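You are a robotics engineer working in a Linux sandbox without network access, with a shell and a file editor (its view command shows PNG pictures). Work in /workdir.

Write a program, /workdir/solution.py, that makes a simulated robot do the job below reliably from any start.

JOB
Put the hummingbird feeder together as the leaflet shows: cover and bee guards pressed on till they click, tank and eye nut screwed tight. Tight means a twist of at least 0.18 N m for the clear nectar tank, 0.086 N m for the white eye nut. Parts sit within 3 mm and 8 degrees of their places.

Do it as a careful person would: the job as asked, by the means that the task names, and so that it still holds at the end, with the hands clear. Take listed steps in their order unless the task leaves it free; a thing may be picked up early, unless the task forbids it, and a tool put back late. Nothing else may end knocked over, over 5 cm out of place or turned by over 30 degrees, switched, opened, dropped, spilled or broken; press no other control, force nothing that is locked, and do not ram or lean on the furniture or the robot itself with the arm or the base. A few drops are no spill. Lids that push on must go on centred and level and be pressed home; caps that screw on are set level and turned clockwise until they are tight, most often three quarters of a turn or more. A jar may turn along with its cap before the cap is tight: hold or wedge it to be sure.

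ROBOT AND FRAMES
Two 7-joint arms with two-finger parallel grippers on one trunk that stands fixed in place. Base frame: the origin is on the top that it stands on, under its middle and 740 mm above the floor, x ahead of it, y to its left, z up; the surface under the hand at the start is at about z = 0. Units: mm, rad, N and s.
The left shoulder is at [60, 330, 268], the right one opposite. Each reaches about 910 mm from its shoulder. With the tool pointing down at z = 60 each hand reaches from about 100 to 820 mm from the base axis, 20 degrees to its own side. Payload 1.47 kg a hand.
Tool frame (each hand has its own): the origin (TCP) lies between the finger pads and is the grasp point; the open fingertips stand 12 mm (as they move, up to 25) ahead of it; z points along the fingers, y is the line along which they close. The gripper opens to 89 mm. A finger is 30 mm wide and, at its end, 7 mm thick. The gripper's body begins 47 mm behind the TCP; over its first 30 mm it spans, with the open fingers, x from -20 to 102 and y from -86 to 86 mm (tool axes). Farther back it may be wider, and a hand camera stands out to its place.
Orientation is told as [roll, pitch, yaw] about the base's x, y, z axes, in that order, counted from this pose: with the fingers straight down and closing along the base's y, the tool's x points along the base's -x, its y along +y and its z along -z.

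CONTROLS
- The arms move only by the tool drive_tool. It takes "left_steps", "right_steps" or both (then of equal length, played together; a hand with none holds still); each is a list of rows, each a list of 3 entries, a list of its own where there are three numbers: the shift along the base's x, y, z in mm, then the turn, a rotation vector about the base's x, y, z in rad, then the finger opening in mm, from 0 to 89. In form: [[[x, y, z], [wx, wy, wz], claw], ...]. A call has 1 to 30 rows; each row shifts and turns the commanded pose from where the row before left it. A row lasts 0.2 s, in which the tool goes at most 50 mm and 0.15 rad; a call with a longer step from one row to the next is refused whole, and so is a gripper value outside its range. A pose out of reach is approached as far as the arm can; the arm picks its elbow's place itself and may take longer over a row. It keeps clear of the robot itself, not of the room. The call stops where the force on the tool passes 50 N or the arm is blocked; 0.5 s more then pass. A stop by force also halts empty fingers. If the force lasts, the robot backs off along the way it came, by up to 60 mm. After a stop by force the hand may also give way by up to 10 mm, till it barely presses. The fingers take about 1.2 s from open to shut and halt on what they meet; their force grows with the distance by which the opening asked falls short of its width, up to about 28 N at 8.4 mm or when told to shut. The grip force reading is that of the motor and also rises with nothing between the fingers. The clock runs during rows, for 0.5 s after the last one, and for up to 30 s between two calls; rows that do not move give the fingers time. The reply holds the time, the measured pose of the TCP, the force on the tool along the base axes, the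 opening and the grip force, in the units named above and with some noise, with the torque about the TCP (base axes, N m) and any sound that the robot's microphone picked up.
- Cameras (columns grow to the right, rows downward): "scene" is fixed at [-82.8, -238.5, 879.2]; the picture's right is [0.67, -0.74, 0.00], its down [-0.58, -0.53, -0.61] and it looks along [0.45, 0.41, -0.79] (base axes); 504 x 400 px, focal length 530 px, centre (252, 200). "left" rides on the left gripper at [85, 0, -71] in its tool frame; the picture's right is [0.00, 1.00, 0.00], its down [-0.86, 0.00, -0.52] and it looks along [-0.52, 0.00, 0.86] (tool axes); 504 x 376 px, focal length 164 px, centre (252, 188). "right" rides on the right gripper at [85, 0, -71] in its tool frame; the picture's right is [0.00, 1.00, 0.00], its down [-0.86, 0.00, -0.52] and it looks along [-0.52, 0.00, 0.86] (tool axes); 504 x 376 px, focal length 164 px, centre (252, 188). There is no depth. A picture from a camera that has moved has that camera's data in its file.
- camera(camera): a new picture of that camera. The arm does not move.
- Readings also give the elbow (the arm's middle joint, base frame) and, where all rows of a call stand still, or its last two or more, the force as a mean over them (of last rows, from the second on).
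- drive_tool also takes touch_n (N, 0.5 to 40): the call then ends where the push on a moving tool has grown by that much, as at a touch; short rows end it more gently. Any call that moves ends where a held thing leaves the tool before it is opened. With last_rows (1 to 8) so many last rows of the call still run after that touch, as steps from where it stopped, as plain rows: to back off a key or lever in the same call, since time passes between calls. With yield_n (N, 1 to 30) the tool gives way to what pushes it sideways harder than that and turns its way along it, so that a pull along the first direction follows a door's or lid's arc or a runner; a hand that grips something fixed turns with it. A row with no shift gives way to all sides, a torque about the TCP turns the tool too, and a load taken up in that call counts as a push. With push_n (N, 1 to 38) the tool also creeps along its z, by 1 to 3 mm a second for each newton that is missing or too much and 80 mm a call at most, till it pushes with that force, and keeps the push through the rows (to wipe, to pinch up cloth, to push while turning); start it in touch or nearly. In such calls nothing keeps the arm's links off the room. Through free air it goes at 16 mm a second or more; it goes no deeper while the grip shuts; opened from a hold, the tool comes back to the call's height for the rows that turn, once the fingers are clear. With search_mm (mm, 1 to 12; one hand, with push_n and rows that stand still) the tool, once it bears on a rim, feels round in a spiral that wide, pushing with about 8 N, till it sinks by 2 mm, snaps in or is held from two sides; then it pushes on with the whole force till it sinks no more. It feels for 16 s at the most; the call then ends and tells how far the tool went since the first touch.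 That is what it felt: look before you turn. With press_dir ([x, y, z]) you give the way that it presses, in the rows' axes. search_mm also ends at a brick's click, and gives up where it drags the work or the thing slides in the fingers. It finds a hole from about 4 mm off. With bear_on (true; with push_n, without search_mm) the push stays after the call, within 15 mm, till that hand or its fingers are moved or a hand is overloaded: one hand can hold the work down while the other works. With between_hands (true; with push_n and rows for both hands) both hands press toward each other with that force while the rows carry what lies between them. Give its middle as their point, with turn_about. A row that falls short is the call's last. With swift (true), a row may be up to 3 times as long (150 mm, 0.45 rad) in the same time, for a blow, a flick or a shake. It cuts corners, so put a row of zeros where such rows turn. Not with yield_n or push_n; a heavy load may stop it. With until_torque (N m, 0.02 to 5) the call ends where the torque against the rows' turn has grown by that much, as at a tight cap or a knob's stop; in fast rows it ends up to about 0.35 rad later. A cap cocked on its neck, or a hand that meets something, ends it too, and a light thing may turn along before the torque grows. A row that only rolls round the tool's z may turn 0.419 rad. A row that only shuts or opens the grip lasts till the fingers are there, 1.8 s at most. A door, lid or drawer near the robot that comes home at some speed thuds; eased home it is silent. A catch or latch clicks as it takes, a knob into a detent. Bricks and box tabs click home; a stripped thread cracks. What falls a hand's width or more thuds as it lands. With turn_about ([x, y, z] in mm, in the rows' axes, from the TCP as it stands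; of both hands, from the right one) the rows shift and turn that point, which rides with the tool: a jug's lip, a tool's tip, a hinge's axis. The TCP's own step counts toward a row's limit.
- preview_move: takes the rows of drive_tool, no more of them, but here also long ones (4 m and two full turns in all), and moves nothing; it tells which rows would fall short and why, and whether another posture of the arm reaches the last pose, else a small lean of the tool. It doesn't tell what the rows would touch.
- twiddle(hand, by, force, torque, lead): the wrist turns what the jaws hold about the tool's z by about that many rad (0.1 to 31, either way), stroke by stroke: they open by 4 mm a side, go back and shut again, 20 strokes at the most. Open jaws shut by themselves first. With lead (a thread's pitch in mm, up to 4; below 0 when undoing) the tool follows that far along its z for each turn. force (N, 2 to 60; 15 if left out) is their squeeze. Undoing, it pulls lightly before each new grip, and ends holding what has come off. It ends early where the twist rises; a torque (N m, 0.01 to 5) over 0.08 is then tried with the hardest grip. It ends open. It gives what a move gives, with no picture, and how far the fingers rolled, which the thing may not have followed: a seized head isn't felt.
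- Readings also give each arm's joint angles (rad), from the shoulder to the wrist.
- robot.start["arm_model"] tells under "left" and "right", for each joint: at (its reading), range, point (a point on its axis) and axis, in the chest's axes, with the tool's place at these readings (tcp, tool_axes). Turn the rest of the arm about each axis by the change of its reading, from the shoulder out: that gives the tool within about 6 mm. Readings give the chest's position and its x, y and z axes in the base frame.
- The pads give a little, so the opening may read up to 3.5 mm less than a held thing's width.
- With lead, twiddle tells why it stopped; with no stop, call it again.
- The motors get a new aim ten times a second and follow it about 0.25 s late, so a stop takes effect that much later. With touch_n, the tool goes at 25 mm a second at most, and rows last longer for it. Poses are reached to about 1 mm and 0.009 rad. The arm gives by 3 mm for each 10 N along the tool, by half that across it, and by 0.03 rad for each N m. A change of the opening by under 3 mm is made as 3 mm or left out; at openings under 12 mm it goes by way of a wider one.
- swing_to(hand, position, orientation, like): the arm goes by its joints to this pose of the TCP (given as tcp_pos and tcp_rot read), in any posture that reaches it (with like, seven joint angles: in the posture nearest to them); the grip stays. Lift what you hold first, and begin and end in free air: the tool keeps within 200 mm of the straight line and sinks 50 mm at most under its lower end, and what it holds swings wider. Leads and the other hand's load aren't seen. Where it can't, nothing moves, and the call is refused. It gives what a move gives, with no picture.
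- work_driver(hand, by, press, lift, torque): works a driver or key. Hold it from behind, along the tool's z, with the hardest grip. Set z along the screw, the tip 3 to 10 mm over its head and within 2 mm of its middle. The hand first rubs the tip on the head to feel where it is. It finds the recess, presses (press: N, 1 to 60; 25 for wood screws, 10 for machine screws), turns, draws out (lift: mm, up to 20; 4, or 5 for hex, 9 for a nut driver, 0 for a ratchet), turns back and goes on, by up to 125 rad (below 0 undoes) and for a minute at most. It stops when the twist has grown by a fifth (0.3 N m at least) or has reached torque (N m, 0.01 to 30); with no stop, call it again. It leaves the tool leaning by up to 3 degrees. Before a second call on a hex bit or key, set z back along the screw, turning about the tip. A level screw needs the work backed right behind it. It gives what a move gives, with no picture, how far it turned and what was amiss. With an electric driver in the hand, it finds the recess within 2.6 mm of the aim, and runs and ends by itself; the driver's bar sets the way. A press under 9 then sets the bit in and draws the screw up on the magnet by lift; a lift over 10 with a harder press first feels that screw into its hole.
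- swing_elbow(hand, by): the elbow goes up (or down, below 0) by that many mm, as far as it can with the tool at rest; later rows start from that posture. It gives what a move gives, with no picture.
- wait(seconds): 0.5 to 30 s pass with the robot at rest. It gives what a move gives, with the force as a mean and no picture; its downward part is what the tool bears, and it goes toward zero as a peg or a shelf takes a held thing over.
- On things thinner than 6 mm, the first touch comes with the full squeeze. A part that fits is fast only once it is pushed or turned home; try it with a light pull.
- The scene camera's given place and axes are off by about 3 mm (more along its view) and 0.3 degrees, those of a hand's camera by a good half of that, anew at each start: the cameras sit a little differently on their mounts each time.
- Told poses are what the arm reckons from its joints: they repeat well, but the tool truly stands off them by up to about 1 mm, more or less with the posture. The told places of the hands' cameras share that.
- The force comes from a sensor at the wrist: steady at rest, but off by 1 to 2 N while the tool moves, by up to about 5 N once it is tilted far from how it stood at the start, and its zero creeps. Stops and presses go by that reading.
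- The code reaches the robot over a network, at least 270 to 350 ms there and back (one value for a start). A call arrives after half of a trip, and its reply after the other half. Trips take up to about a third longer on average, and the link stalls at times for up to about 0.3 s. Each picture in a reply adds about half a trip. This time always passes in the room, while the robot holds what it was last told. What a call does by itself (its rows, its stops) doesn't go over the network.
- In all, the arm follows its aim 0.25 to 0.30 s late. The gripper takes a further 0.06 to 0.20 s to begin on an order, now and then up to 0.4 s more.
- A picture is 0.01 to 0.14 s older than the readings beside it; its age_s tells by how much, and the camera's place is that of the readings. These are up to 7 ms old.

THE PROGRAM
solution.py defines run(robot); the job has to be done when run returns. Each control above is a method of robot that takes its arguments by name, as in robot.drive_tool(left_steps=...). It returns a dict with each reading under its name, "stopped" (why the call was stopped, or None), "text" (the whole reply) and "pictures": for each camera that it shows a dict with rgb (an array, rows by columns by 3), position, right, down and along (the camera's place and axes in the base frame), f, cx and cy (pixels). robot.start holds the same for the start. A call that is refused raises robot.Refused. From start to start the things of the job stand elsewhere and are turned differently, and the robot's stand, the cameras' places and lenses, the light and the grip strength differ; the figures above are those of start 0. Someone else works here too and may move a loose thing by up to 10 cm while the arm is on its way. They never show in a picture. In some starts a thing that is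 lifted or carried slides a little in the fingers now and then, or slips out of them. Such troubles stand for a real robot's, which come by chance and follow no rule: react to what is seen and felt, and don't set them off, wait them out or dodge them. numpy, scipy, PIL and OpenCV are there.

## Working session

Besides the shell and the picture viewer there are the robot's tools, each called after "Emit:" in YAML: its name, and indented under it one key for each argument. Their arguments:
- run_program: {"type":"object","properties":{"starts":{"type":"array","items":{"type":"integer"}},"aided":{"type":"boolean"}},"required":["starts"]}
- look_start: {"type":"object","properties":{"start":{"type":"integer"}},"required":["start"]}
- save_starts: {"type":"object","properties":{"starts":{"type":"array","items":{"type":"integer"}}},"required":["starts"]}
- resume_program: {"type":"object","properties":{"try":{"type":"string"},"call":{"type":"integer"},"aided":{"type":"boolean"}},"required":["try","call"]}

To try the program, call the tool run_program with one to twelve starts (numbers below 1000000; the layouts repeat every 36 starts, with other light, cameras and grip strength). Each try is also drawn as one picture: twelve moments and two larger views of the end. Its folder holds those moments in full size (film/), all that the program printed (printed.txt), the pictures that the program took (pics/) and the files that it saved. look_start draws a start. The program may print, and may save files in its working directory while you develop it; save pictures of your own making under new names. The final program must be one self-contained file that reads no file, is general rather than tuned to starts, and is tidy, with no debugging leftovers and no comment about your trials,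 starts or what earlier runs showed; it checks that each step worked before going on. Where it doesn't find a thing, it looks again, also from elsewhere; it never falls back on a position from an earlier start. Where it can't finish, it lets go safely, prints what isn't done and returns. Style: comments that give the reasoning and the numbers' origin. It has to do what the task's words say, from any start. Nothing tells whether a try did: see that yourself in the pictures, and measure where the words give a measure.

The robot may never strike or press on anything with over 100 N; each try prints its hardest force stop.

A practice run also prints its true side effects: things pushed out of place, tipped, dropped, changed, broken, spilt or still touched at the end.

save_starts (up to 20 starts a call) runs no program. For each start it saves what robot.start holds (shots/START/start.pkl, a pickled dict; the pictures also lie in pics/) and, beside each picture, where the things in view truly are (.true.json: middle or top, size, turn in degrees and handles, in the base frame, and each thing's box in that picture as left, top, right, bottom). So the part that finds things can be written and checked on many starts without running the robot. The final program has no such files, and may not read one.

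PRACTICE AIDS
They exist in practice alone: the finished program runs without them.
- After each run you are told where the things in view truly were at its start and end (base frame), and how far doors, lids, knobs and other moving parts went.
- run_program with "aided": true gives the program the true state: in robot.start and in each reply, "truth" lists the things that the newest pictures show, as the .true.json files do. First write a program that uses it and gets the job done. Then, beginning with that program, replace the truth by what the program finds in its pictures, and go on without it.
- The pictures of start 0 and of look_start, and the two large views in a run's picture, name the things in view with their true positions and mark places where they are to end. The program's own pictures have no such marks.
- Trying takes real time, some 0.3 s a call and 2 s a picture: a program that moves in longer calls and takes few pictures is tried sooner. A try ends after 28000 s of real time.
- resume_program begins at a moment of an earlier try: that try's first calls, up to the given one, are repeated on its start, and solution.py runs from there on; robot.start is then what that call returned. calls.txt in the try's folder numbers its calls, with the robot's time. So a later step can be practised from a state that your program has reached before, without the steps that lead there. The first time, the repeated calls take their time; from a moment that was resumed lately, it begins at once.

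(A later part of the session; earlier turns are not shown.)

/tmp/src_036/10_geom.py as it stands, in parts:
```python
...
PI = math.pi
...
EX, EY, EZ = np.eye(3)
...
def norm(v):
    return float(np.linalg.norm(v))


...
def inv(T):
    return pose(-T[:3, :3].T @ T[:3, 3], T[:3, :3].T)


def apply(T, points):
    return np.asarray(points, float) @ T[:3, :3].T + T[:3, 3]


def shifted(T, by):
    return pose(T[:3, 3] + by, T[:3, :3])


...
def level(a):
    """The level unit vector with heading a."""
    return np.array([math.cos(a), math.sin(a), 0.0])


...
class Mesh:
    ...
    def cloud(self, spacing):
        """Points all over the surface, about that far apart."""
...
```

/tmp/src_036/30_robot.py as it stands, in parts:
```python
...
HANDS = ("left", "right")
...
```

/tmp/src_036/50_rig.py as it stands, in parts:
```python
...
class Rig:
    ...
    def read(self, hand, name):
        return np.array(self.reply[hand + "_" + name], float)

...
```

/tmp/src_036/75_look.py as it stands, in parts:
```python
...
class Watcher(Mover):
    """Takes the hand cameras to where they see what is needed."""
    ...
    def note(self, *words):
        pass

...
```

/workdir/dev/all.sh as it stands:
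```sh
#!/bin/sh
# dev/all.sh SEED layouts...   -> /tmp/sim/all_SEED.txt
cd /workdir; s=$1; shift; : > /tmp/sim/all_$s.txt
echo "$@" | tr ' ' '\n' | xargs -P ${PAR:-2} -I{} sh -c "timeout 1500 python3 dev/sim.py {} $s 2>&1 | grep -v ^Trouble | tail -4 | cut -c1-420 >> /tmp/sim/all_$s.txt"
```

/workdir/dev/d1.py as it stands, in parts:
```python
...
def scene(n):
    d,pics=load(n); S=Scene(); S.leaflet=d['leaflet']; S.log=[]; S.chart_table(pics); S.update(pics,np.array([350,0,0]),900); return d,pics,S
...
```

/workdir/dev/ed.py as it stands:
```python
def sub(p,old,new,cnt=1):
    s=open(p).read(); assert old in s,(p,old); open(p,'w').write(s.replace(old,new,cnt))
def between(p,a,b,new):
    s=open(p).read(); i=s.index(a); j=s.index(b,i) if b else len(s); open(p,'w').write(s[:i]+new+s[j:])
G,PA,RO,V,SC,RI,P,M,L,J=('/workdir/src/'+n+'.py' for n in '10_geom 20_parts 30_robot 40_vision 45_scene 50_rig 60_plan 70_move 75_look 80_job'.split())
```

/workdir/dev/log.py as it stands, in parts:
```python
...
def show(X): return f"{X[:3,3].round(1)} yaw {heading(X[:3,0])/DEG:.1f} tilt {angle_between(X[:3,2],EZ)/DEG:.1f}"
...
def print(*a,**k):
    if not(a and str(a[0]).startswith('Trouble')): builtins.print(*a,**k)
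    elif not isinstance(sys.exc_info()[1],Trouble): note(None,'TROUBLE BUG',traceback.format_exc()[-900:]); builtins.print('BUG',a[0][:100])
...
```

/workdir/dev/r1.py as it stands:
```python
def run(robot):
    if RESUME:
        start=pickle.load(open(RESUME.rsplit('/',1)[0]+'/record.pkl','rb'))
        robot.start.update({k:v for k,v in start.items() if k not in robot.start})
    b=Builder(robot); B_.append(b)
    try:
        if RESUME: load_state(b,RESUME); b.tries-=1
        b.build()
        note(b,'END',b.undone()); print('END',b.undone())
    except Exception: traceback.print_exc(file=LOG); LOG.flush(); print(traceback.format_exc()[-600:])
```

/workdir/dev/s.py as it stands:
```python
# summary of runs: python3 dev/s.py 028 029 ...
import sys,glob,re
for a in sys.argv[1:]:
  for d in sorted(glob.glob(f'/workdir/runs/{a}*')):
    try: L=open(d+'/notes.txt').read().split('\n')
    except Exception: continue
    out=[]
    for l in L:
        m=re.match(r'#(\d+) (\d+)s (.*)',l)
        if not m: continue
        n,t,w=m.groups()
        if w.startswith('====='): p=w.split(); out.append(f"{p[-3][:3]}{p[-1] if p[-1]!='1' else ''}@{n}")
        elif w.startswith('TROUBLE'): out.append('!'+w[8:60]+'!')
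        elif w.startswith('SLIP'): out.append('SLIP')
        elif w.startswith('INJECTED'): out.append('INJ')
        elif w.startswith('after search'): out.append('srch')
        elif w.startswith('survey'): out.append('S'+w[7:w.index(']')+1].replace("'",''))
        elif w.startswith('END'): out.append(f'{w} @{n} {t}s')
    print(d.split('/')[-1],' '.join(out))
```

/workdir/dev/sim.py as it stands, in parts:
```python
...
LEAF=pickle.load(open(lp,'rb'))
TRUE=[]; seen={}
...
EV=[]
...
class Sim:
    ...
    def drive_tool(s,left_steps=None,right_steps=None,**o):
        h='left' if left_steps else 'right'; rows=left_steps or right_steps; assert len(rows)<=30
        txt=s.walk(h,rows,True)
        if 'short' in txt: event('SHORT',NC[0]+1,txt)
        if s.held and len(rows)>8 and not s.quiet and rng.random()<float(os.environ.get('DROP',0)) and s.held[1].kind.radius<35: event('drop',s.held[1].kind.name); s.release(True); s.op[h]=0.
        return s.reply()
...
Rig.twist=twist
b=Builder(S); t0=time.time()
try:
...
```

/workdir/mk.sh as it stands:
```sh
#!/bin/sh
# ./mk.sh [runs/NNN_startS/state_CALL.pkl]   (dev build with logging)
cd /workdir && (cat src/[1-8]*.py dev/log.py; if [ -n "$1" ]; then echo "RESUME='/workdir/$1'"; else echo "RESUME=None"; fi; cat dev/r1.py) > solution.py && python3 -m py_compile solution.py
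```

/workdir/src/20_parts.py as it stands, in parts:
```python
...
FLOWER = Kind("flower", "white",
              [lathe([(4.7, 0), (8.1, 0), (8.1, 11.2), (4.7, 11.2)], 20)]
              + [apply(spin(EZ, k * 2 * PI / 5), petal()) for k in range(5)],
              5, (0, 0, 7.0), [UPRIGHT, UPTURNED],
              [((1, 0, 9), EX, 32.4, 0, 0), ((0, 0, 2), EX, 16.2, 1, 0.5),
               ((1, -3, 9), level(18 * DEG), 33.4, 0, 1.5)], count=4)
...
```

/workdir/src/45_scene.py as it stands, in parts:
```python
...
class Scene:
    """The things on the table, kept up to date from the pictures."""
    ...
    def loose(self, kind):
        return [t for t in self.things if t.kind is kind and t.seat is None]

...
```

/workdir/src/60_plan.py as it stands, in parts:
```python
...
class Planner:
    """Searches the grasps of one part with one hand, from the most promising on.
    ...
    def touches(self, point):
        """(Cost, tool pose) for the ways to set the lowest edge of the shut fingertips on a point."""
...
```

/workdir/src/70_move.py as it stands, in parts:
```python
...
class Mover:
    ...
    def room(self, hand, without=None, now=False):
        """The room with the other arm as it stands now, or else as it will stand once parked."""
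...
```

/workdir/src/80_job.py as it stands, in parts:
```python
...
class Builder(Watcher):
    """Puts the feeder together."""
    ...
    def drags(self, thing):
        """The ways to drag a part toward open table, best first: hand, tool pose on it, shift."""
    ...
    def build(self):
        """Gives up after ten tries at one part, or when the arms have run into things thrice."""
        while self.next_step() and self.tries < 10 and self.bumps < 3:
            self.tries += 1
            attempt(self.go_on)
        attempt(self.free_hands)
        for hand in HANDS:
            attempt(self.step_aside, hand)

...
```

```bash
cd /workdir && python3 - <<'E'
exec(open('dev/ed.py').read())
sub('/workdir/dev/sim.py','b=Builder(S); t0','''def note2(self,*w):
    note(self,*w)
    if w[0]=='DRAG':
        u=min((t for t in TRUE if t.kind.name==w[1]),key=lambda t:norm(t.middle-w[3][:3,3])); u.X=shifted(u.X,w[4]); EV.append('drag '+w[1])
Watcher.note=note2
Scene.overlap=lambda *a:1.0
b=Builder(S); t0''')
E
DROP=0.12 DIST=1 timeout 570 dev/all.sh 71 34 32 9 17 14 35; cat /tmp/sim/all_71.txt
```

```text
34 71 FAILED eye nut 1547 calls 79s aside 2 | ['moved perch [499.  55.   8.]', 'drop flower', 'drop ant moat', 'drop eye nut'] ['the grip on the perch failed', 'the flower has slipped out', 'the ant moat has slipped out', 'the new grip on the eye nut failed', 'no eye nut is to be found', 'no eye nut is to be found', 'no eye nut is to be found', 'no eye nut is to be found']
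32 71 FAILED eye nut 1562 calls 130s aside 2 | ['moved perch [442. -22.   8.]', 'drop bee guard', 'drop eye nut'] ['the grip on the perch failed', 'the bee guard has slipped out', 'the new grip on the eye nut failed', 'no eye nut is to be found', 'no eye nut is to be found', 'no eye nut is to be found', 'no eye nut is to be found', 'no eye nut is to be found']
17 71 FAILED eye nut 1560 calls 87s aside 2 | ['swing 61', 'moved perch [ 318. -169.    8.]', 'swing 262', 'drop bee guard', 'drop eye nut'] ['the grip on the perch failed', 'the bee guard has slipped out', 'the new grip on the eye nut failed', 'no eye nut is to be found', 'no eye nut is to be found', 'no eye nut is to be found', 'no eye nut is to be found', 'no eye nut is to be found']
9 71 FAILED eye nut 1158 calls 168s aside 2 | ['drop perch', 'moved perch [226. -25.   8.]', 'drop perch', 'drop eye nut', 'HIT 732 left -1.04 44.42', 'drag eye nut', 'drop eye nut', 'drop eye nut'] ['the perch has slipped out', 'the grip on the perch failed', 'the perch has slipped out', 'the eye nut has slipped out', 'the eye nut has slipped out', 'the eye nut has slipped out', 'the right hand did not arrive (out o
35 71 FAILED eye nut 1523 calls 79s aside 2 | ['moved flower [431.  -4.   6.]', 'drop bee guard', 'drop eye nut'] ['the grip on the flower failed', 'the bee guard has slipped out', 'the new grip on the eye nut failed', 'no eye nut is to be found', 'no eye nut is to be found', 'no eye nut is to be found', 'no eye nut is to be found', 'no eye nut is to be found']
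14 71 FAILED eye nut 1258 calls 121s aside 2 | ['moved cover [163. -45.  16.]', 'drop perch', 'drop bee guard', 'swing 357', 'drop eye nut', 'drop eye nut'] ['the grip on the cover failed', 'the perch has slipped out', 'the bee guard has slipped out', 'the eye nut has slipped out', 'the new grip on the eye nut failed', 'no eye nut is to be found', 'no eye nut is to be found', 'no eye nut is to be found']
```

```bash
cd /workdir && sed -i 's/if s.held and len(rows)>8 and not s.quiet and/if s.held and len(rows)>8 and not s.quiet and not SEATING[0] and/' dev/sim.py; awk '/===== eye nut/{f=1} f' /tmp/sim/9_71/notes.txt | cut -c1-190 | head -50;  DROP=0.12 DIST=1 timeout 500 dev/all.sh 72 34 32 9 17 14 35; cat /tmp/sim/all_72.txt
```

```text
#672 94s ===== eye nut try 1
#672 99s plan eye nut [245.5 140.   14.3] yaw 165.0 tilt 103.9 left Spot cost 4.76 w 29.4 lean 36>58 to [482. 223.   2.]
#677 99s inspect eye nut True [245.5 140.   14.3] yaw 165.0 tilt 103.9  19
#677 102s plan eye nut [245.5 140.   14.3] yaw 165.0 tilt 103.9 left Spot cost 4.76 w 29.4 lean 36>58 to [482. 223.   2.]
#695 102s ===== eye nut try 2
#695 102s plan eye nut [481.8 223.1   1.9] yaw 150.0 tilt 9.5 right Seat cost 0.57 w 8.2 lean 9>0 to [381.  -9. 188.]
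#704 103s inspect eye nut True [480. 220.   0.] yaw 150.0 tilt 0.0  19
#704 103s plan eye nut [480. 220.   0.] yaw 150.0 tilt 0.0 right Seat cost 0.62 w 8.2 lean 0>0 to [381.  -9. 188.]
#711 104s EVENT drop eye nut
#713 104s TROUBLE the eye nut has slipped out
#719 104s ===== eye nut try 3
#719 116s plan eye nut [511.1 -88.9  11.1] yaw 150.4 tilt 82.6 None
#724 129s plan eye nut [511.1 -88.9  11.1] yaw 150.4 tilt 82.6 None
#731 131s EVENT HIT 732 left -1.04 44.42
#733 131s DRAG eye nut left [493.1 -75.8  53.4] yaw -30.0 tilt 171.4 [ 42.43 -42.43   0.  ]
#741 132s ===== eye nut try 4
#741 135s plan eye nut [ 553.5 -131.4   11.1] yaw 150.4 tilt 82.6 right Spot cost 2.53 w 8.2 lean 15>50 to [326. 198.   3.]
#746 135s inspect eye nut True [ 553.5 -131.4   11.1] yaw 150.4 tilt 82.6  19
#746 136s plan eye nut [ 553.5 -131.4   11.1] yaw 150.4 tilt 82.6 right Spot cost 2.53 w 8.2 lean 15>50 to [326. 198.   3.]
#753 136s EVENT drop eye nut
#754 136s TROUBLE the eye nut has slipped out
#759 136s ===== eye nut try 5
#759 136s plan eye nut [308.  222.5  11.1] yaw -60.5 tilt 82.6 right Spot cost 1.92 w 8.2 lean 15>58 to [318. 197.   2.]
#765 136s inspect eye nut True [308.  222.5  11.1] yaw -60.5 tilt 82.6  19
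#765 137s plan eye nut [308.  222.5  11.1] yaw -60.5 tilt 82.6 right Spot cost 1.92 w 8.2 lean 15>58 to [318. 197.   2.]
#775 138s EVENT drop eye nut
#776 138s TROUBLE the eye nut has slipped out
#802 146s EVENT SHORT 803 would fall short row 9 self
#803 146s TROUBLE the right hand did not arrive (out of reach)
#816 147s ===== eye nut try 6
#816 151s plan eye nut [239.9 100.5  14.1] yaw 109.7 tilt 103.0 left Spot cost 4.37 w 29.4 lean 36>58 to [481. 223.   2.]
#822 151s inspect eye nut True [239.9 100.5  14.1] yaw 109.7 tilt 103.0  19
#822 154s plan eye nut [239.9 100.5  14.1] yaw 109.7 tilt 103.0 left Spot cost 4.37 w 29.4 lean 36>58 to [481. 223.   2.]
#838 155s ===== eye nut try 7
#838 155s plan eye nut [480.9 223.5   1.8] yaw 165.0 tilt 9.5 right Seat cost 0.56 w 8.2 lean 9>0 to [381.  -9. 188.]
#847 156s EVENT SHORT 848 would fall short row 1 joint
#848 156s EVENT swing 848
#854 157s inspect eye nut True [480. 220.   0.] yaw 165.0 tilt 0.0  19
#854 157s plan eye nut [480. 220.   0.] yaw 165.0 tilt 0.0 right Seat cost 0.61 w 8.2 lean 0>0 to [381.  -9. 188.]
#867 158s touch eye nut [0.04 0.04 0.01]
#868 158s twist 0.00 3.90 False [381.   -8.9 238.7] [0. 0. 0.]
#871 158s twist 0.00 7.04 False [381.   -8.9 238.7] [0. 0. 0.]
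#874 158s twist 0.00 10.18 False [381.   -8.9 238.7] [0. 0. 0.]
#877 158s twist -0.12 13.32 False [381.   -8.9 238.7] [0. 0. 0.]
#880 158s twist -0.12 16.46 False [381.   -8.9 238.7] [0. 0. 0.]
#883 158s twist -0.12 19.60 False [381.   -8.9 238.7] [0. 0. 0.]
#886 159s twist 0.38 22.75 False [381.   -8.9 238.7] [0. 0. 0.]
#887 159s tighten -0.12 7.74 [0. 0. 0.] [0. 0. 0.]
#888 159s tighten -0.12 7.74 [0. 0. 0.] [0. 0. 0.]
#891 159s twist 0.00 25.89 False [381.   -8.9 238.7] [0. 0. 0.]
32 72 DONE 701 calls 48s aside 2 | ['moved flower [ 528. -318.    6.]', 'drop flower', 'drop eye nut', 'HIT 592 right -1.01 50.00'] ['the grip on the flower failed', 'the flower has slipped out', 'the eye nut has slipped out']
34 72 DONE 707 calls 53s aside 2 | ['moved perch [446.  66.   8.]', 'drop ant moat'] ['the grip on the perch failed', 'the ant moat has slipped out']
9 72 DONE 778 calls 73s aside 2 | ['moved bee guard [ 521. -417.    8.]', 'drop eye nut', 'swing 484', 'drop ant moat', 'SHORT 648 would fall short row 20 self'] ['the grip on the bee guard failed', 'the eye nut has slipped out', 'the ant moat has slipped out', 'the left hand did not arrive (out of reach)']
17 72 DONE 869 calls 115s aside 2 | ['drop perch', 'moved perch [516. -92.  13.]', 'drop perch', 'drop flower', 'swing 648'] ['the perch has slipped out', 'the grip on the perch failed', "the right hand can't get at the perch", 'the perch has slipped out', 'the flower has slipped out']
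35 72 DONE 749 calls 62s aside 2 | ['moved cover [180. 590.  16.]'] ['the grip on the cover failed']
14 72 FAILED flower 365 calls 333s aside 2 | ['moved flower [ 651. -201.    6.]', 'drop flower'] ['the grip on the flower failed', 'the flower has slipped out', 'there is no way to take the flower', 'there is no way to take the flower', 'there is no way to take the flower', 'there is no way to take the flower', 'there is no way to take the flower', 'there is no way to take the flower']
```

```bash
cd /workdir && grep -n -A8 "EVENT drop flower" /tmp/sim/14_72/notes.txt | cut -c1-190; grep -B3 -A3 "HIT" /tmp/sim/32_72/notes.txt | cut -c1-190; cat > /tmp/x.py <<'E'
f=[t for t in b.scene.loose(FLOWER)]
for t in f: print(show(t.X), apply(inv(b.feeder.X),t.middle), apply(inv(LEAF),t.middle), len(list(b.drags(t))), [len(list(Planner(b.room(h,t),h,FLOWER).touches(t.middle+6*EZ))) for h in HANDS])
print(show(b.feeder.X))
E
sed -i 's/self.tries < 10 and/self.tries < int(os.environ.get("TR",10)) and/' src/80_job.py; TR=3 DROP=0.12 DIST=1 X="$(cat /tmp/x.py)" timeout 500 python3 dev/sim.py 14 72 | tail -5 | cut -c1-250; sed -i 's/self.tries < int(os.environ.get("TR",10)) and/self.tries < 15 and/; s/Gives up after ten tries/Gives up after 15 tries/' src/80_job.py; grep -n "15 tries" -A2 src/80_job.py
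```

```text
63:#289 15s EVENT drop flower
64-#290 15s TROUBLE the flower has slipped out
65-#295 16s ===== flower try 2
66-#295 33s plan flower [ 398.9 -153.6    0. ] yaw 120.2 tilt 0.0 None
67-#299 50s plan flower [ 398.9 -153.6    0. ] yaw 120.2 tilt 0.0 None
68-#299 50s plan rain hat [360.  13.   0.] yaw -122.0 tilt 0.0 right Spot cost 0.04 w 24.0 lean 0>0 to [360. 140.   0.]
69-#304 50s inspect rain hat True [360.  13.   0.] yaw -122.0 tilt 0.0  19
70-#304 51s plan rain hat [360.  13.   0.] yaw -122.0 tilt 0.0 right Spot cost 0.04 w 24.0 lean 0>0 to [360. 140.   0.]
71-#319 51s ===== flower try 3
#577 44s plan eye nut [285.5 -40.   14.1] yaw -0.8 tilt 103.0 right Spot cost 4.66 w 29.4 lean 36>58 to [438. -57.   2.]
#589 44s EVENT drop eye nut
#590 44s TROUBLE the eye nut has slipped out
#591 44s EVENT HIT 592 right -1.01 50.00
#596 44s ===== eye nut try 2
#596 44s plan eye nut [429.  -75.2   0. ] yaw 86.1 tilt 0.0 left Seat cost 0.68 w 29.4 lean 0>0 to [441. 187. 188.]
#604 45s inspect eye nut True [429.  -75.2   0. ] yaw 86.1 tilt 0.0  19
14 72 FAILED flower 326 calls 94s aside 2 | ['moved flower [ 651. -201.    6.]', 'drop flower'] ['the grip on the flower failed', 'the flower has slipped out', 'there is no way to take the flower']
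[ 398.9 -153.6    0. ] yaw 120.2 tilt 0.0 [ 10.76 -83.75 -10.4 ] [-187.18  174.37    5.01] 0 [0, 0]
[ 444.1 -225.    16. ] yaw -155.0 tilt 0.0
684:        """Gives up after 15 tries at one part, or when the arms have run into things thrice."""
685-        while self.next_step() and self.tries < 15 and self.bumps < 3:
686-            self.tries += 1
```

```bash
cd /workdir && python3 - <<'E'
exec(open('dev/ed.py').read())
between(J,'''        off = np.linalg.norm((cloud - apply(thing.X, kind.weight_at))''','''        room, ways = planners[0]''','''        planners, touches = [Planner(self.room(hand, thing), hand, kind) for hand in HANDS], []
        # Its top over its weight holds best; else a high point toward its rim has to do.
        for k in range(7):
            aim = apply(thing.X, kind.weight_at) + (k > 0) * 0.7 * kind.radius * level(k * PI / 3)
            top = cloud[(cloud[:, 2] - 0.3 * np.linalg.norm((cloud - aim)[:, :2], axis=1)).argmax()]
            touches += [(cost + (k > 0), p, T) for p in planners for cost, T in p.touches(top)]
        touches.sort(key=lambda touch: touch[0])
''')
E
DROP=0.12 DIST=1 timeout 570 dev/all.sh 72 14 34; cat /tmp/sim/all_72.txt;  grep DRAG /tmp/sim/14_72/notes.txt
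```

```text
34 72 DONE 707 calls 58s aside 2 | ['moved perch [446.  66.   8.]', 'drop ant moat'] ['the grip on the perch failed', 'the ant moat has slipped out']
14 72 DONE 755 calls 153s aside 2 | ['moved flower [ 651. -201.    6.]', 'drop flower', 'HIT 334 left -1.46 50.00', 'drag flower'] ['the grip on the flower failed', 'the flower has slipped out']
#335 100s DRAG flower left [ 372.1 -154.8   31. ] yaw -90.0 tilt 128.4 [-60.   0.   0.]
```

```bash
cd /workdir && ./mk.sh
```

```text
(no output)
```

Emit:
run_program:
  starts: [34,35,32,2,4,8]

```text
start 34: the program ran to its end; ended at 2207 s after 1206 calls; force stops 0; side effects: none; picture: runs/037_start34/film.png
truly, at the start (base frame, mm): feeder basin middle [345.0, -72.0, 12.0], turned 96.0 degrees; green perch middle [378.0, 57.0, 8.0], turned 20.0 degrees; green perch middle [459.0, -35.0, 8.0], turned 132.0 degrees; white feeder flower middle [217.0, -76.0, 6.0], turned -12.0 degrees; green perch middle [349.0, -273.0, 8.0], turned -31.0 degrees; white feeder flower middle [409.0, -518.0, 6.0], turned 119.0 degrees; green perch middle [440.0, -414.0, 8.0], turned -42.0 degrees; white feeder flower middle [436.0, -204.0, 6.0], turned -92.0 degrees; red rain hat middle [384.0, 168.0, 15.0], turned -11.0 degrees; green ant moat middle [238.0, 299.0, 11.0], turned 120.0 degrees; feeder cover middle [162.0, 105.0, 16.0], turned -79.0 degrees; yellow bee guard middle [513.0, -329.0, 8.0], turned 42.0 degrees; yellow bee guard middle [330.0, -196.0, 8.0], turned 103.0 degrees; yellow bee guard middle [163.0, -241.0, 8.0], turned -23.0 degrees; yellow bee guard middle [456.0, -261.0, 8.0], turned 8.0 degrees; clear nectar tank middle [569.0, 309.0, 27.0], turned 178.0 degrees
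truly, at the end (base frame, mm): green perch middle [302.0, 10.0, 29.0], turned 114.0 degrees; white feeder flower middle [355.0, -115.0, 34.0], turned -67.0 degrees; green perch middle [420.0, -37.0, 29.0], turned 23.0 degrees; white feeder flower middle [294.0, -91.0, 34.0], turned -86.0 degrees; green perch middle [254.0, -107.0, 29.0], turned -157.0 degrees; white feeder flower middle [318.0, -29.0, 34.0], turned 111.0 degrees; green perch middle [372.0, -155.0, 29.0], turned -67.0 degrees; white feeder flower middle [380.0, -55.0, 34.0], turned -47.0 degrees; red rain hat middle [337.0, -72.0, 151.0], turned -33.0 degrees; green ant moat middle [337.0, -72.0, 177.0], turned 70.0 degrees; feeder cover middle [337.0, -72.0, 32.0], turned -157.0 degrees; yellow bee guard middle [319.0, -29.0, 47.0], turned -33.0 degrees; yellow bee guard middle [379.0, -54.0, 47.0], turned 79.0 degrees; yellow bee guard middle [355.0, -114.0, 47.0], turned -74.0 degrees; yellow bee guard middle [295.0, -90.0, 47.0], turned 10.0 degrees; clear nectar tank middle [337.0, -72.0, 114.0], turned 39.0 degrees
END ['1 x eye nut not fitted']

start 35: the program ran to its end; ended at 1495 s after 866 calls; force stops 0; side effects: none; picture: runs/037_start35/film.png
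truly, at the start (base frame, mm): feeder basin middle [361.0, 113.0, 12.0], turned -35.0 degrees; green perch middle [397.0, -208.0, 8.0], turned 176.0 degrees; white feeder flower middle [144.0, 126.0, 6.0], turned 6.0 degrees; green perch middle [338.0, -135.0, 8.0], turned 109.0 degrees; white feeder flower middle [500.0, 63.0, 6.0], turned 90.0 degrees; green perch middle [332.0, -293.0, 8.0], turned -75.0 degrees; white feeder flower middle [512.0, 141.0, 6.0], turned -26.0 degrees; green perch middle [559.0, -193.0, 8.0], turned -60.0 degrees; white feeder flower middle [156.0, -235.0, 6.0], turned -172.0 degrees; red rain hat middle [389.0, 302.0, 15.0], turned 23.0 degrees; green ant moat middle [556.0, 601.0, 11.0], turned 44.0 degrees; feeder cover middle [119.0, 526.0, 16.0], turned 61.0 degrees; yellow bee guard middle [305.0, -27.0, 8.0], turned 53.0 degrees; yellow bee guard middle [455.0, -96.0, 8.0], turned -3.0 degrees; yellow bee guard middle [480.0, -250.0, 8.0], turned -102.0 degrees; clear nectar tank middle [333.0, 531.0, 27.0], turned 170.0 degrees
truly, at the end (base frame, mm): feeder basin middle [366.0, 107.0, 12.0], turned -86.0 degrees; green perch middle [282.0, 140.0, 29.0], turned 159.0 degrees; white feeder flower middle [351.0, 63.0, 34.0], turned -39.0 degrees; green perch middle [399.0, 191.0, 29.0], turned 69.0 degrees; white feeder flower middle [410.0, 91.0, 34.0], turned 52.0 degrees; green perch middle [334.0, 23.0, 29.0], turned -111.0 degrees; white feeder flower middle [323.0, 123.0, 34.0], turned -134.0 degrees; green perch middle [450.0, 75.0, 29.0], turned -21.0 degrees; white feeder flower middle [384.0, 151.0, 34.0], turned 69.0 degrees; red rain hat middle [366.0, 107.0, 151.0], turned -29.0 degrees; green ant moat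 middle [366.0, 108.0, 177.0], turned -37.0 degrees; feeder cover middle [366.0, 107.0, 32.0], turned -111.0 degrees; yellow bee guard middle [409.0, 91.0, 47.0], turned 80.0 degrees; yellow bee guard middle [350.0, 65.0, 47.0], turned 22.0 degrees; yellow bee guard middle [383.0, 150.0, 47.0], turned -59.0 degrees; yellow bee guard middle [323.0, 124.0, 47.0], turned -120.0 degrees
END []

start 32: the program ran to its end; ended at 1524 s after 851 calls; force stops 0; side effects: none; picture: runs/037_start32/film.png
truly, at the start (base frame, mm): feeder basin middle [441.0, 187.0, 12.0], turned -19.0 degrees; green perch middle [487.0, 0.0, 8.0], turned -85.0 degrees; white feeder flower middle [520.0, -236.0, 6.0], turned 158.0 degrees; green perch middle [192.0, 131.0, 8.0], turned -106.0 degrees; white feeder flower middle [360.0, -110.0, 6.0], turned -24.0 degrees; green perch middle [375.0, -6.0, 8.0], turned -122.0 degrees; white feeder flower middle [436.0, -244.0, 6.0], turned 44.0 degrees; green perch middle [491.0, -162.0, 8.0], turned 9.0 degrees; white feeder flower middle [143.0, -69.0, 6.0], turned -76.0 degrees; red rain hat middle [465.0, 394.0, 15.0], turned 2.0 degrees; feeder cover middle [277.0, 449.0, 16.0], turned 92.0 degrees; yellow bee guard middle [198.0, 87.0, 8.0], turned -96.0 degrees; yellow bee guard middle [325.0, 111.0, 8.0], turned 138.0 degrees; yellow bee guard middle [201.0, 3.0, 8.0], turned 107.0 degrees; yellow bee guard middle [373.0, -234.0, 8.0], turned -3.0 degrees; clear nectar tank middle [288.0, 244.0, 27.0], turned -4.0 degrees
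truly, at the end (base frame, mm): feeder basin middle [451.0, 180.0, 12.0], turned -106.0 degrees; green perch middle [404.0, 103.0, 29.0], turned -122.0 degrees; white feeder flower middle [411.0, 205.0, 34.0], turned 148.0 degrees; green perch middle [375.0, 228.0, 29.0], turned 148.0 degrees; white feeder flower middle [428.0, 140.0, 34.0], turned -50.0 degrees; green perch middle [528.0, 133.0, 29.0], turned -32.0 degrees; white feeder flower middle [490.0, 157.0, 34.0], turned 111.0 degrees; green perch middle [499.0, 257.0, 29.0], turned 58.0 degrees; red rain hat middle [451.0, 180.0, 151.0], turned -101.0 degrees; green ant moat middle [451.0, 181.0, 177.0], turned 58.0 degrees; feeder cover middle [451.0, 180.0, 32.0], turned -32.0 degrees; yellow bee guard middle [427.0, 141.0, 47.0], turned -143.0 degrees; yellow bee guard middle [412.0, 204.0, 47.0], turned 14.0 degrees; white eye nut middle [451.0, 180.0, 209.0], turned -52.0 degrees; drying block middle [440.0, 525.0, 11.0], turned -90.0 degrees
END []

start 2: the program ran to its end; ended at 1538 s after 913 calls; force stops 0; side effects: none; picture: runs/037_start2/film.png
truly, at the start (base frame, mm): feeder basin middle [477.0, 253.0, 12.0], turned 166.0 degrees; green perch middle [332.0, 218.0, 8.0], turned 92.0 degrees; white feeder flower middle [305.0, 310.0, 6.0], turned 127.0 degrees; green perch middle [171.0, -29.0, 8.0], turned 57.0 degrees; white feeder flower middle [495.0, 62.0, 6.0], turned -56.0 degrees; green perch middle [288.0, -106.0, 12.0], turned -130.0 degrees; white feeder flower middle [358.0, -82.0, 6.0], turned 66.0 degrees; green perch middle [125.0, 159.0, 8.0], turned 21.0 degrees; white feeder flower middle [201.0, -212.0, 6.0], turned 70.0 degrees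; red rain hat middle [568.0, 516.0, 15.0], turned 93.0 degrees; green ant moat middle [392.0, 716.0, 11.0], turned 44.0 degrees; feeder cover middle [75.0, 499.0, 16.0], turned 82.0 degrees; yellow bee guard middle [383.0, 139.0, 8.0], turned 171.0 degrees; yellow bee guard middle [325.0, 39.0, 8.0], turned -37.0 degrees; yellow bee guard middle [432.0, 14.0, 8.0], turned 54.0 degrees; yellow bee guard middle [578.0, -111.0, 8.0], turned -19.0 degrees
truly, at the end (base frame, mm): feeder basin middle [497.0, 247.0, 12.0], turned 155.0 degrees; green perch middle [527.0, 162.0, 29.0], turned -71.0 degrees; white feeder flower middle [453.0, 233.0, 34.0], turned 124.0 degrees; green perch middle [412.0, 217.0, 29.0], turned -161.0 degrees; green perch middle [579.0, 278.0, 39.0], turned 22.0 degrees; green perch middle [468.0, 332.0, 29.0], turned 109.0 degrees; white feeder flower middle [481.0, 291.0, 34.0], turned 110.0 degrees; red rain hat middle [497.0, 247.0, 151.0], turned 52.0 degrees; green ant moat middle [497.0, 247.0, 177.0], turned -26.0 degrees; feeder cover middle [497.0, 247.0, 32.0], turned 19.0 degrees; clear nectar tank middle [497.0, 247.0, 114.0], turned -67.0 degrees; white eye nut middle [497.0, 247.0, 209.0], turned 67.0 degrees; honey biscuit box middle [315.0, -875.0, 20.0], turned 0.0 degrees; drying block middle [440.0, 625.0, 11.0], turned -90.0 degrees; guava sweet box middle [180.0, -875.0, 17.0], turned 0.0 degrees
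END []

start 4: the program ran to its end; ended at 1627 s after 933 calls; force stops 0; side effects: none; picture: runs/037_start4/film.png
truly, at the start (base frame, mm): feeder basin middle [259.0, 166.0, 12.0], turned 105.0 degrees; green perch middle [69.0, 196.0, 8.0], turned -149.0 degrees; white feeder flower middle [160.0, -19.0, 6.0], turned 1.0 degrees; green perch middle [464.0, 47.0, 8.0], turned 151.0 degrees; white feeder flower middle [581.0, -287.0, 6.0], turned -107.0 degrees; green perch middle [371.0, -324.0, 8.0], turned -81.0 degrees; white feeder flower middle [444.0, -93.0, 6.0], turned 171.0 degrees; green perch middle [390.0, -34.0, 8.0], turned -155.0 degrees; white feeder flower middle [521.0, -93.0, 6.0], turned 59.0 degrees; red rain hat middle [418.0, 296.0, 15.0], turned 0.0 degrees; green ant moat middle [651.0, 358.0, 11.0], turned -54.0 degrees; feeder cover middle [209.0, 486.0, 16.0], turned 110.0 degrees; yellow bee guard middle [360.0, -143.0, 8.0], turned -5.0 degrees; yellow bee guard middle [175.0, 66.0, 8.0], turned 177.0 degrees; yellow bee guard middle [333.0, -45.0, 8.0], turned -122.0 degrees; yellow bee guard middle [138.0, -136.0, 8.0], turned -172.0 degrees
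truly, at the end (base frame, mm): feeder basin middle [270.0, 173.0, 12.0], turned 64.0 degrees; green perch middle [201.0, 231.0, 29.0], turned 139.0 degrees; white feeder flower middle [240.0, 137.0, 34.0], turned -59.0 degrees; green perch middle [329.0, 241.0, 29.0], turned 49.0 degrees; white feeder flower middle [234.0, 202.0, 34.0], turned -150.0 degrees; green perch middle [338.0, 114.0, 29.0], turned -41.0 degrees; white feeder flower middle [299.0, 208.0, 34.0], turned -166.0 degrees; green perch middle [211.0, 105.0, 29.0], turned -131.0 degrees; white feeder flower middle [304.0, 142.0, 34.0], turned -113.0 degrees; red rain hat middle [270.0, 173.0, 151.0], turned -12.0 degrees; green ant moat middle [269.0, 173.0, 177.0], turned -152.0 degrees; feeder cover middle [270.0, 173.0, 32.0], turned -41.0 degrees; yellow bee guard middle [305.0, 143.0, 47.0], turned -47.0 degrees; yellow bee guard middle [240.0, 138.0, 47.0], turned -141.0 degrees; yellow bee guard middle [235.0, 203.0, 47.0], turned 112.0 degrees; clear nectar tank middle [270.0, 173.0, 114.0], turned 52.0 degrees
END []

start 8: the program ran to its end; ended at 2565 s after 1237 calls; force stops 0; side effects: none; picture: runs/037_start8/film.png
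truly, at the start (base frame, mm): feeder basin middle [306.0, 157.0, 12.0], turned -96.0 degrees; green perch middle [255.0, 26.0, 8.0], turned -19.0 degrees; white feeder flower middle [413.0, 56.0, 6.0], turned 158.0 degrees; green perch middle [309.0, -48.0, 8.0], turned -123.0 degrees; white feeder flower middle [285.0, -165.0, 6.0], turned -110.0 degrees; green perch middle [158.0, 85.0, 8.0], turned 163.0 degrees; white feeder flower middle [72.0, -169.0, 6.0], turned -104.0 degrees; green perch middle [41.0, -98.0, 8.0], turned -53.0 degrees; white feeder flower middle [219.0, -187.0, 6.0], turned -178.0 degrees; red rain hat middle [425.0, 375.0, 15.0], turned -92.0 degrees; feeder cover middle [212.0, 345.0, 16.0], turned -88.0 degrees; yellow bee guard middle [222.0, -34.0, 8.0], turned -33.0 degrees; yellow bee guard middle [366.0, -197.0, 8.0], turned 154.0 degrees; yellow bee guard middle [320.0, -291.0, 8.0], turned 8.0 degrees; yellow bee guard middle [353.0, 24.0, 8.0], turned -129.0 degrees; clear nectar tank middle [219.0, 511.0, 27.0], turned 145.0 degrees
truly, at the end (base frame, mm): feeder basin middle [309.0, 150.0, 12.0], turned -130.0 degrees; green perch middle [396.0, 127.0, 29.0], turned -15.0 degrees; green perch middle [222.0, 172.0, 29.0], turned 165.0 degrees; white feeder flower middle [298.0, 104.0, 34.0], turned -105.0 degrees; green perch middle [332.0, 237.0, 29.0], turned 75.0 degrees; white feeder flower middle [322.0, 194.0, 34.0], turned 3.0 degrees; green perch middle [287.0, 63.0, 29.0], turned -105.0 degrees; white feeder flower middle [264.0, 160.0, 34.0], turned -121.0 degrees; red rain hat middle [309.0, 149.0, 151.0], turned -122.0 degrees; green ant moat middle [310.0, 150.0, 177.0], turned 156.0 degrees; feeder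 cover middle [309.0, 150.0, 32.0], turned 165.0 degrees; yellow bee guard middle [265.0, 162.0, 47.0], turned -174.0 degrees; yellow bee guard middle [321.0, 194.0, 47.0], turned -20.0 degrees; white eye nut middle [143.0, 221.0, 9.0], turned 115.0 degrees; drying block middle [340.0, 525.0, 11.0], turned -90.0 degrees; honey biscuit box middle [215.0, -975.0, 20.0], turned 0.0 degrees
END ['1 x eye nut not fitted']
```

```bash
cd /workdir; python3 dev/s.py 037 | cut -c1-900; echo; awk '/===== eye nut/{f=1} f' runs/037_start34/notes.txt | grep -vE "held|feeder|tighten" | cut -c1-170 | head -48
```

```text
037_start2 S[] cov@43 !the grip on the cover failed! cov2@79 per@122 per@161 per@193 per2@225 per@260 flo@289 flo@318 srch flo@349 flo@375 gua@408 srch gua@439 srch gua@482 srch gua@527 srch tan@560 tan2@588 hat@644 moa@676 nut@710 nut2@735 nut3@761 nut4@786 END [] @913 1951s
037_start32 S[] cov@45 per@100 per@132 per@163 per@191 flo@226 flo@254 flo@279 flo@311 gua@345 srch gua@375 gua@408 gua@436 tan@466 tan2@525 hat@583 moa@611 srch nut@646 nut2@670 END [] @851 2161s
037_start34 S[] cov@45 per@97 per@126 per@157 srch !the perch is not in its seat! per2@201 SLIP per@268 per2@295 per@331 flo@363 flo@391 srch flo@425 flo2@454 flo@484 srch gua@516 gua@553 srch gua@584 gua@618 tan@649 tan2@681 SLIP tan3@709 per@780 !the right hand did not arrive (out of reach)! !the right hand did not arrive (out of reach)! !the right hand did not arrive (out of reach)! per4@837 hat@871 moa@900 nut@928 nut2@954 nut3@973 nut4@990 nut5@1007 nut6@1025 nut7@1042 nut8@1059 nut9@1077 nut10@1095 nut11@1113 nut12@1130 nut13@1148 nut14@1166 nut15@1184 END ['1 x eye nut not fitted'] @1206 2067s
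037_start35 S[] cov@43 per@96 per@127 per@161 per@214 flo@250 flo@282 flo@314 flo@346 gua@383 gua@412 gua@453 srch gua@487 tan@520 tan2@554 hat@616 moa@650 nut@681 nut2@712 nut3@746 END [] @866 1785s
037_start4 S[] cov@45 SLIP cov2@70 per@123 per@174 per@201 per@233 flo@265 srch flo@297 flo@326 flo@359 gua@390 gua@430 gua@473 srch gua@512 tan@556 tan2@589 hat@658 moa@691 moa2@716 nut@753 !the eye nut has slipped out! nut2@780 nut3@808 END [] @933 1929s
037_start8 S[] cov@45 !the grip on the cover failed! cov2@78 SLIP per@116 per@170 per@201 per@233 flo@269 flo@299 flo@325 srch flo@355 gua@383 srch gua@428 gua@475 gua@502 tan@532 !the left hand did not arrive (out of reach)! !the left hand did not arrive (out of reach)! !the left hand did not arrive (out of reach)! tan4@604 tan5@633 hat@692 moa@721 moa2@746 nut@776 nut2@797 nut3@831 nut4@848 nut5@895 nut6@932 nut7@964 nut8@997 nut9@1034 nut10@1052 nut11@1070 nut12@1102 nut13@1120 nut14@1156 nut15@1172 END ['1 x eye nut not fitted'] @1237 2403s

#928 1560s ===== eye nut try 1
#928 1563s plan eye nut [164.7 312.9  14.2] yaw 163.1 tilt 103.4 None
#939 1584s plan eye nut [164.3 314.2  14. ] yaw 162.6 tilt 102.6 None
#949 1605s DRAG eye nut right [172.1 291.2  42.4] yaw 60.0 tilt 128.4 [ 55.43 -22.96   0.  ]
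#954 1612s ===== eye nut try 2
#954 1615s plan eye nut [165.8 314.7  14.1] yaw 152.2 tilt 103.2 None
#960 1625s plan eye nut [165.8 313.4  14. ] yaw 158.1 tilt 102.5 None
#968 1642s DRAG eye nut right [172.4 290.8  42.4] yaw 60.0 tilt 128.4 [ 55.43 -22.96   0.  ]
#973 1648s ===== eye nut try 3
#973 1650s plan eye nut [161.6 314.4  14.2] yaw 164.0 tilt 103.4 None
#978 1658s plan eye nut [162.3 314.2  14.2] yaw 163.7 tilt 103.4 None
#985 1674s DRAG eye nut right [170.3 291.1  42.3] yaw 60.0 tilt 128.4 [ 55.43 -22.96   0.  ]
#990 1679s ===== eye nut try 4
#990 1681s plan eye nut [165.3 312.9  14. ] yaw 157.8 tilt 102.6 None
#995 1688s plan eye nut [159.6 314.9   9. ] yaw 175.7 tilt 89.3 None
#1002 1700s DRAG eye nut right [168.1 283.9  44.7] yaw 60.0 tilt 128.4 [ 55.43 -22.96   0.  ]
#1007 1708s ===== eye nut try 5
#1007 1711s plan eye nut [164.5 314.9  14.1] yaw 158.4 tilt 102.9 None
#1012 1722s plan eye nut [165.1 312.9  14.1] yaw 156.7 tilt 102.9 None
#1020 1738s DRAG eye nut right [171.3 290.5  42.3] yaw 60.0 tilt 128.4 [ 55.43 -22.96   0.  ]
#1025 1747s ===== eye nut try 6
#1025 1749s plan eye nut [161.5 314.4  14.2] yaw 165.1 tilt 103.4 None
#1030 1757s plan eye nut [162.  314.1  14.2] yaw 164.0 tilt 103.4 None
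#1037 1772s DRAG eye nut right [170.3 292.7  42.7] yaw 60.0 tilt 128.4 [ 55.43 -22.96   0.  ]
#1042 1780s ===== eye nut try 7
#1042 1780s plan eye nut [162.7 313.6  13.1] yaw 157.4 tilt 98.5 None
#1047 1787s plan eye nut [162.2 314.1  14.1] yaw 164.2 tilt 103.2 None
#1054 1802s DRAG eye nut right [170.4 291.   42.3] yaw 60.0 tilt 128.4 [ 55.43 -22.96   0.  ]
#1059 1808s ===== eye nut try 8
#1059 1809s plan eye nut [161.1 314.   14.2] yaw 164.5 tilt 103.5 None
#1064 1815s plan eye nut [161.5 314.3  14.1] yaw 164.7 tilt 103.2 None
#1072 1832s DRAG eye nut right [169.7 291.2  42.3] yaw 60.0 tilt 128.4 [ 55.43 -22.96   0.  ]
#1077 1838s ===== eye nut try 9
#1077 1839s plan eye nut [161.1 314.   14.2] yaw 164.9 tilt 103.6 None
#1082 1845s plan eye nut [162.  313.9  14.1] yaw 164.2 tilt 103.2 None
#1089 1860s DRAG eye nut right [170.1 290.7  42.3] yaw 60.0 tilt 128.4 [ 55.43 -22.96   0.  ]
#1095 1869s ===== eye nut try 10
#1095 1870s plan eye nut [161.3 314.   14.2] yaw 164.9 tilt 103.6 None
#1100 1878s plan eye nut [161.3 313.8  14.2] yaw 164.6 tilt 103.4 None
#1107 1893s DRAG eye nut right [169.5 290.6  42.3] yaw 60.0 tilt 128.4 [ 55.43 -22.96   0.  ]
#1113 1902s ===== eye nut try 11
#1113 1904s plan eye nut [161.  313.9  14.2] yaw 165.1 tilt 103.7 None
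#1118 1911s plan eye nut [161.9 313.6  14.3] yaw 164.2 tilt 103.8 None
#1125 1926s DRAG eye nut right [170.2 292.1  42.7] yaw 60.0 tilt 128.4 [ 55.43 -22.96   0.  ]
#1130 1932s ===== eye nut try 12
#1130 1933s plan eye nut [164.5 312.5  14.1] yaw 156.5 tilt 103.4 None
#1135 1942s plan eye nut [165.8 312.4  14. ] yaw 154.8 tilt 102.8 None
#1143 1959s DRAG eye nut right [171.7 292.1  42.7] yaw 60.0 tilt 128.4 [ 55.43 -22.96   0.  ]
```

```bash
cd /workdir && awk '/===== eye nut/{f=1} f' runs/037_start8/notes.txt | grep -vE "held|feeder|tighten" | cut -c1-170 | head -44
```

```text
#776 1342s ===== eye nut try 1
#776 1346s plan eye nut [112.5 204.9  14.1] yaw -57.8 tilt 103.3 None
#784 1365s plan eye nut [112.6 205.7  14.2] yaw -57.6 tilt 103.6 None
#791 1383s DRAG eye nut right [126.6 211.6  46.8] yaw 180.0 tilt 157.1 [ 22.96 -55.43   0.  ]
#797 1388s ===== eye nut try 2
#797 1392s plan eye nut [115.7 207.3  14.2] yaw -56.4 tilt 103.4 None
#810 1421s plan eye nut [114.8 207.9  14.1] yaw -56.2 tilt 103.3 None
#821 1448s DRAG eye nut left [128.3 214.1  50.5] yaw -60.0 tilt 142.8 [ 22.96 -55.43   0.  ]
#831 1463s ===== eye nut try 3
#831 1467s plan eye nut [117.  206.6  14.1] yaw -61.8 tilt 103.0 None
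#836 1476s plan eye nut [116.3 206.1  14.1] yaw -61.6 tilt 103.0 None
#843 1494s DRAG eye nut right [130.8 210.9  46.8] yaw 180.0 tilt 157.1 [ 22.96 -55.43   0.  ]
#848 1501s ===== eye nut try 4
#848 1504s plan eye nut [121.2 208.6  14.2] yaw -60.6 tilt 103.6 None
#874 1534s plan eye nut [121.4 208.2  14.1] yaw -60.8 tilt 103.2 None
#882 1554s DRAG eye nut right [135.9 213.   46.8] yaw 180.0 tilt 157.1 [ 42.43 -42.43   0.  ]
#895 1583s ===== eye nut try 5
#895 1586s plan eye nut [120.6 210.4  14.2] yaw -61.2 tilt 103.6 None
#909 1623s plan eye nut [120.5 211.9  14.2] yaw -60.6 tilt 103.5 None
#923 1656s DRAG eye nut left [133.2 216.7  50.5] yaw -90.0 tilt 142.8 [ 42.43 -42.43   0.  ]
#932 1670s ===== eye nut try 6
#932 1673s plan eye nut [121.1 209.6  14.2] yaw -61.9 tilt 103.4 None
#943 1697s plan eye nut [121.9 208.2  14.1] yaw -61.0 tilt 103.3 None
#951 1718s DRAG eye nut right [136.4 213.   46.8] yaw 180.0 tilt 157.1 [ 42.43 -42.43   0.  ]
#964 1742s ===== eye nut try 7
#964 1746s plan eye nut [121.4 211.4  14.2] yaw -62.1 tilt 103.5 None
#977 1775s plan eye nut [121.6 211.9  14.1] yaw -61.4 tilt 103.2 None
#984 1796s DRAG eye nut right [136.  216.9  46.8] yaw 180.0 tilt 157.1 [ 42.43 -42.43   0.  ]
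#997 1815s ===== eye nut try 8
#997 1817s plan eye nut [121.9 212.4  14.1] yaw -63.7 tilt 103.3 None
#1011 1849s plan eye nut [120.2 214.4  14. ] yaw -65.5 tilt 102.9 None
#1025 1880s DRAG eye nut left [133.4 218.2  50.5] yaw -90.0 tilt 142.8 [ 42.43 -42.43   0.  ]
#1034 1899s ===== eye nut try 9
#1034 1901s plan eye nut [122.6 210.1  14.2] yaw -63.4 tilt 103.4 None
#1039 1913s plan eye nut [122.3 209.8  14.1] yaw -62.8 tilt 103.0 None
#1047 1931s DRAG eye nut right [136.9 214.3  46.8] yaw 180.0 tilt 157.1 [ 42.43 -42.43   0.  ]
#1052 1940s ===== eye nut try 10
#1052 1943s plan eye nut [123.1 210.7  14.1] yaw -63.6 tilt 103.3 None
#1057 1956s plan eye nut [122.7 210.3  14.1] yaw -63.2 tilt 103.1 None
#1064 1973s DRAG eye nut right [137.5 214.6  46.8] yaw 180.0 tilt 157.1 [ 42.43 -42.43   0.  ]
#1070 1986s ===== eye nut try 11
#1070 1989s plan eye nut [121.7 214.3  14.1] yaw -64.5 tilt 103.3 None
#1081 2012s plan eye nut [122.4 212.6  14.2] yaw -64.3 tilt 103.4 None
#1089 2032s DRAG eye nut right [137.2 216.9  46.8] yaw 180.0 tilt 157.1 [ 42.43 -42.43   0.  ]
```

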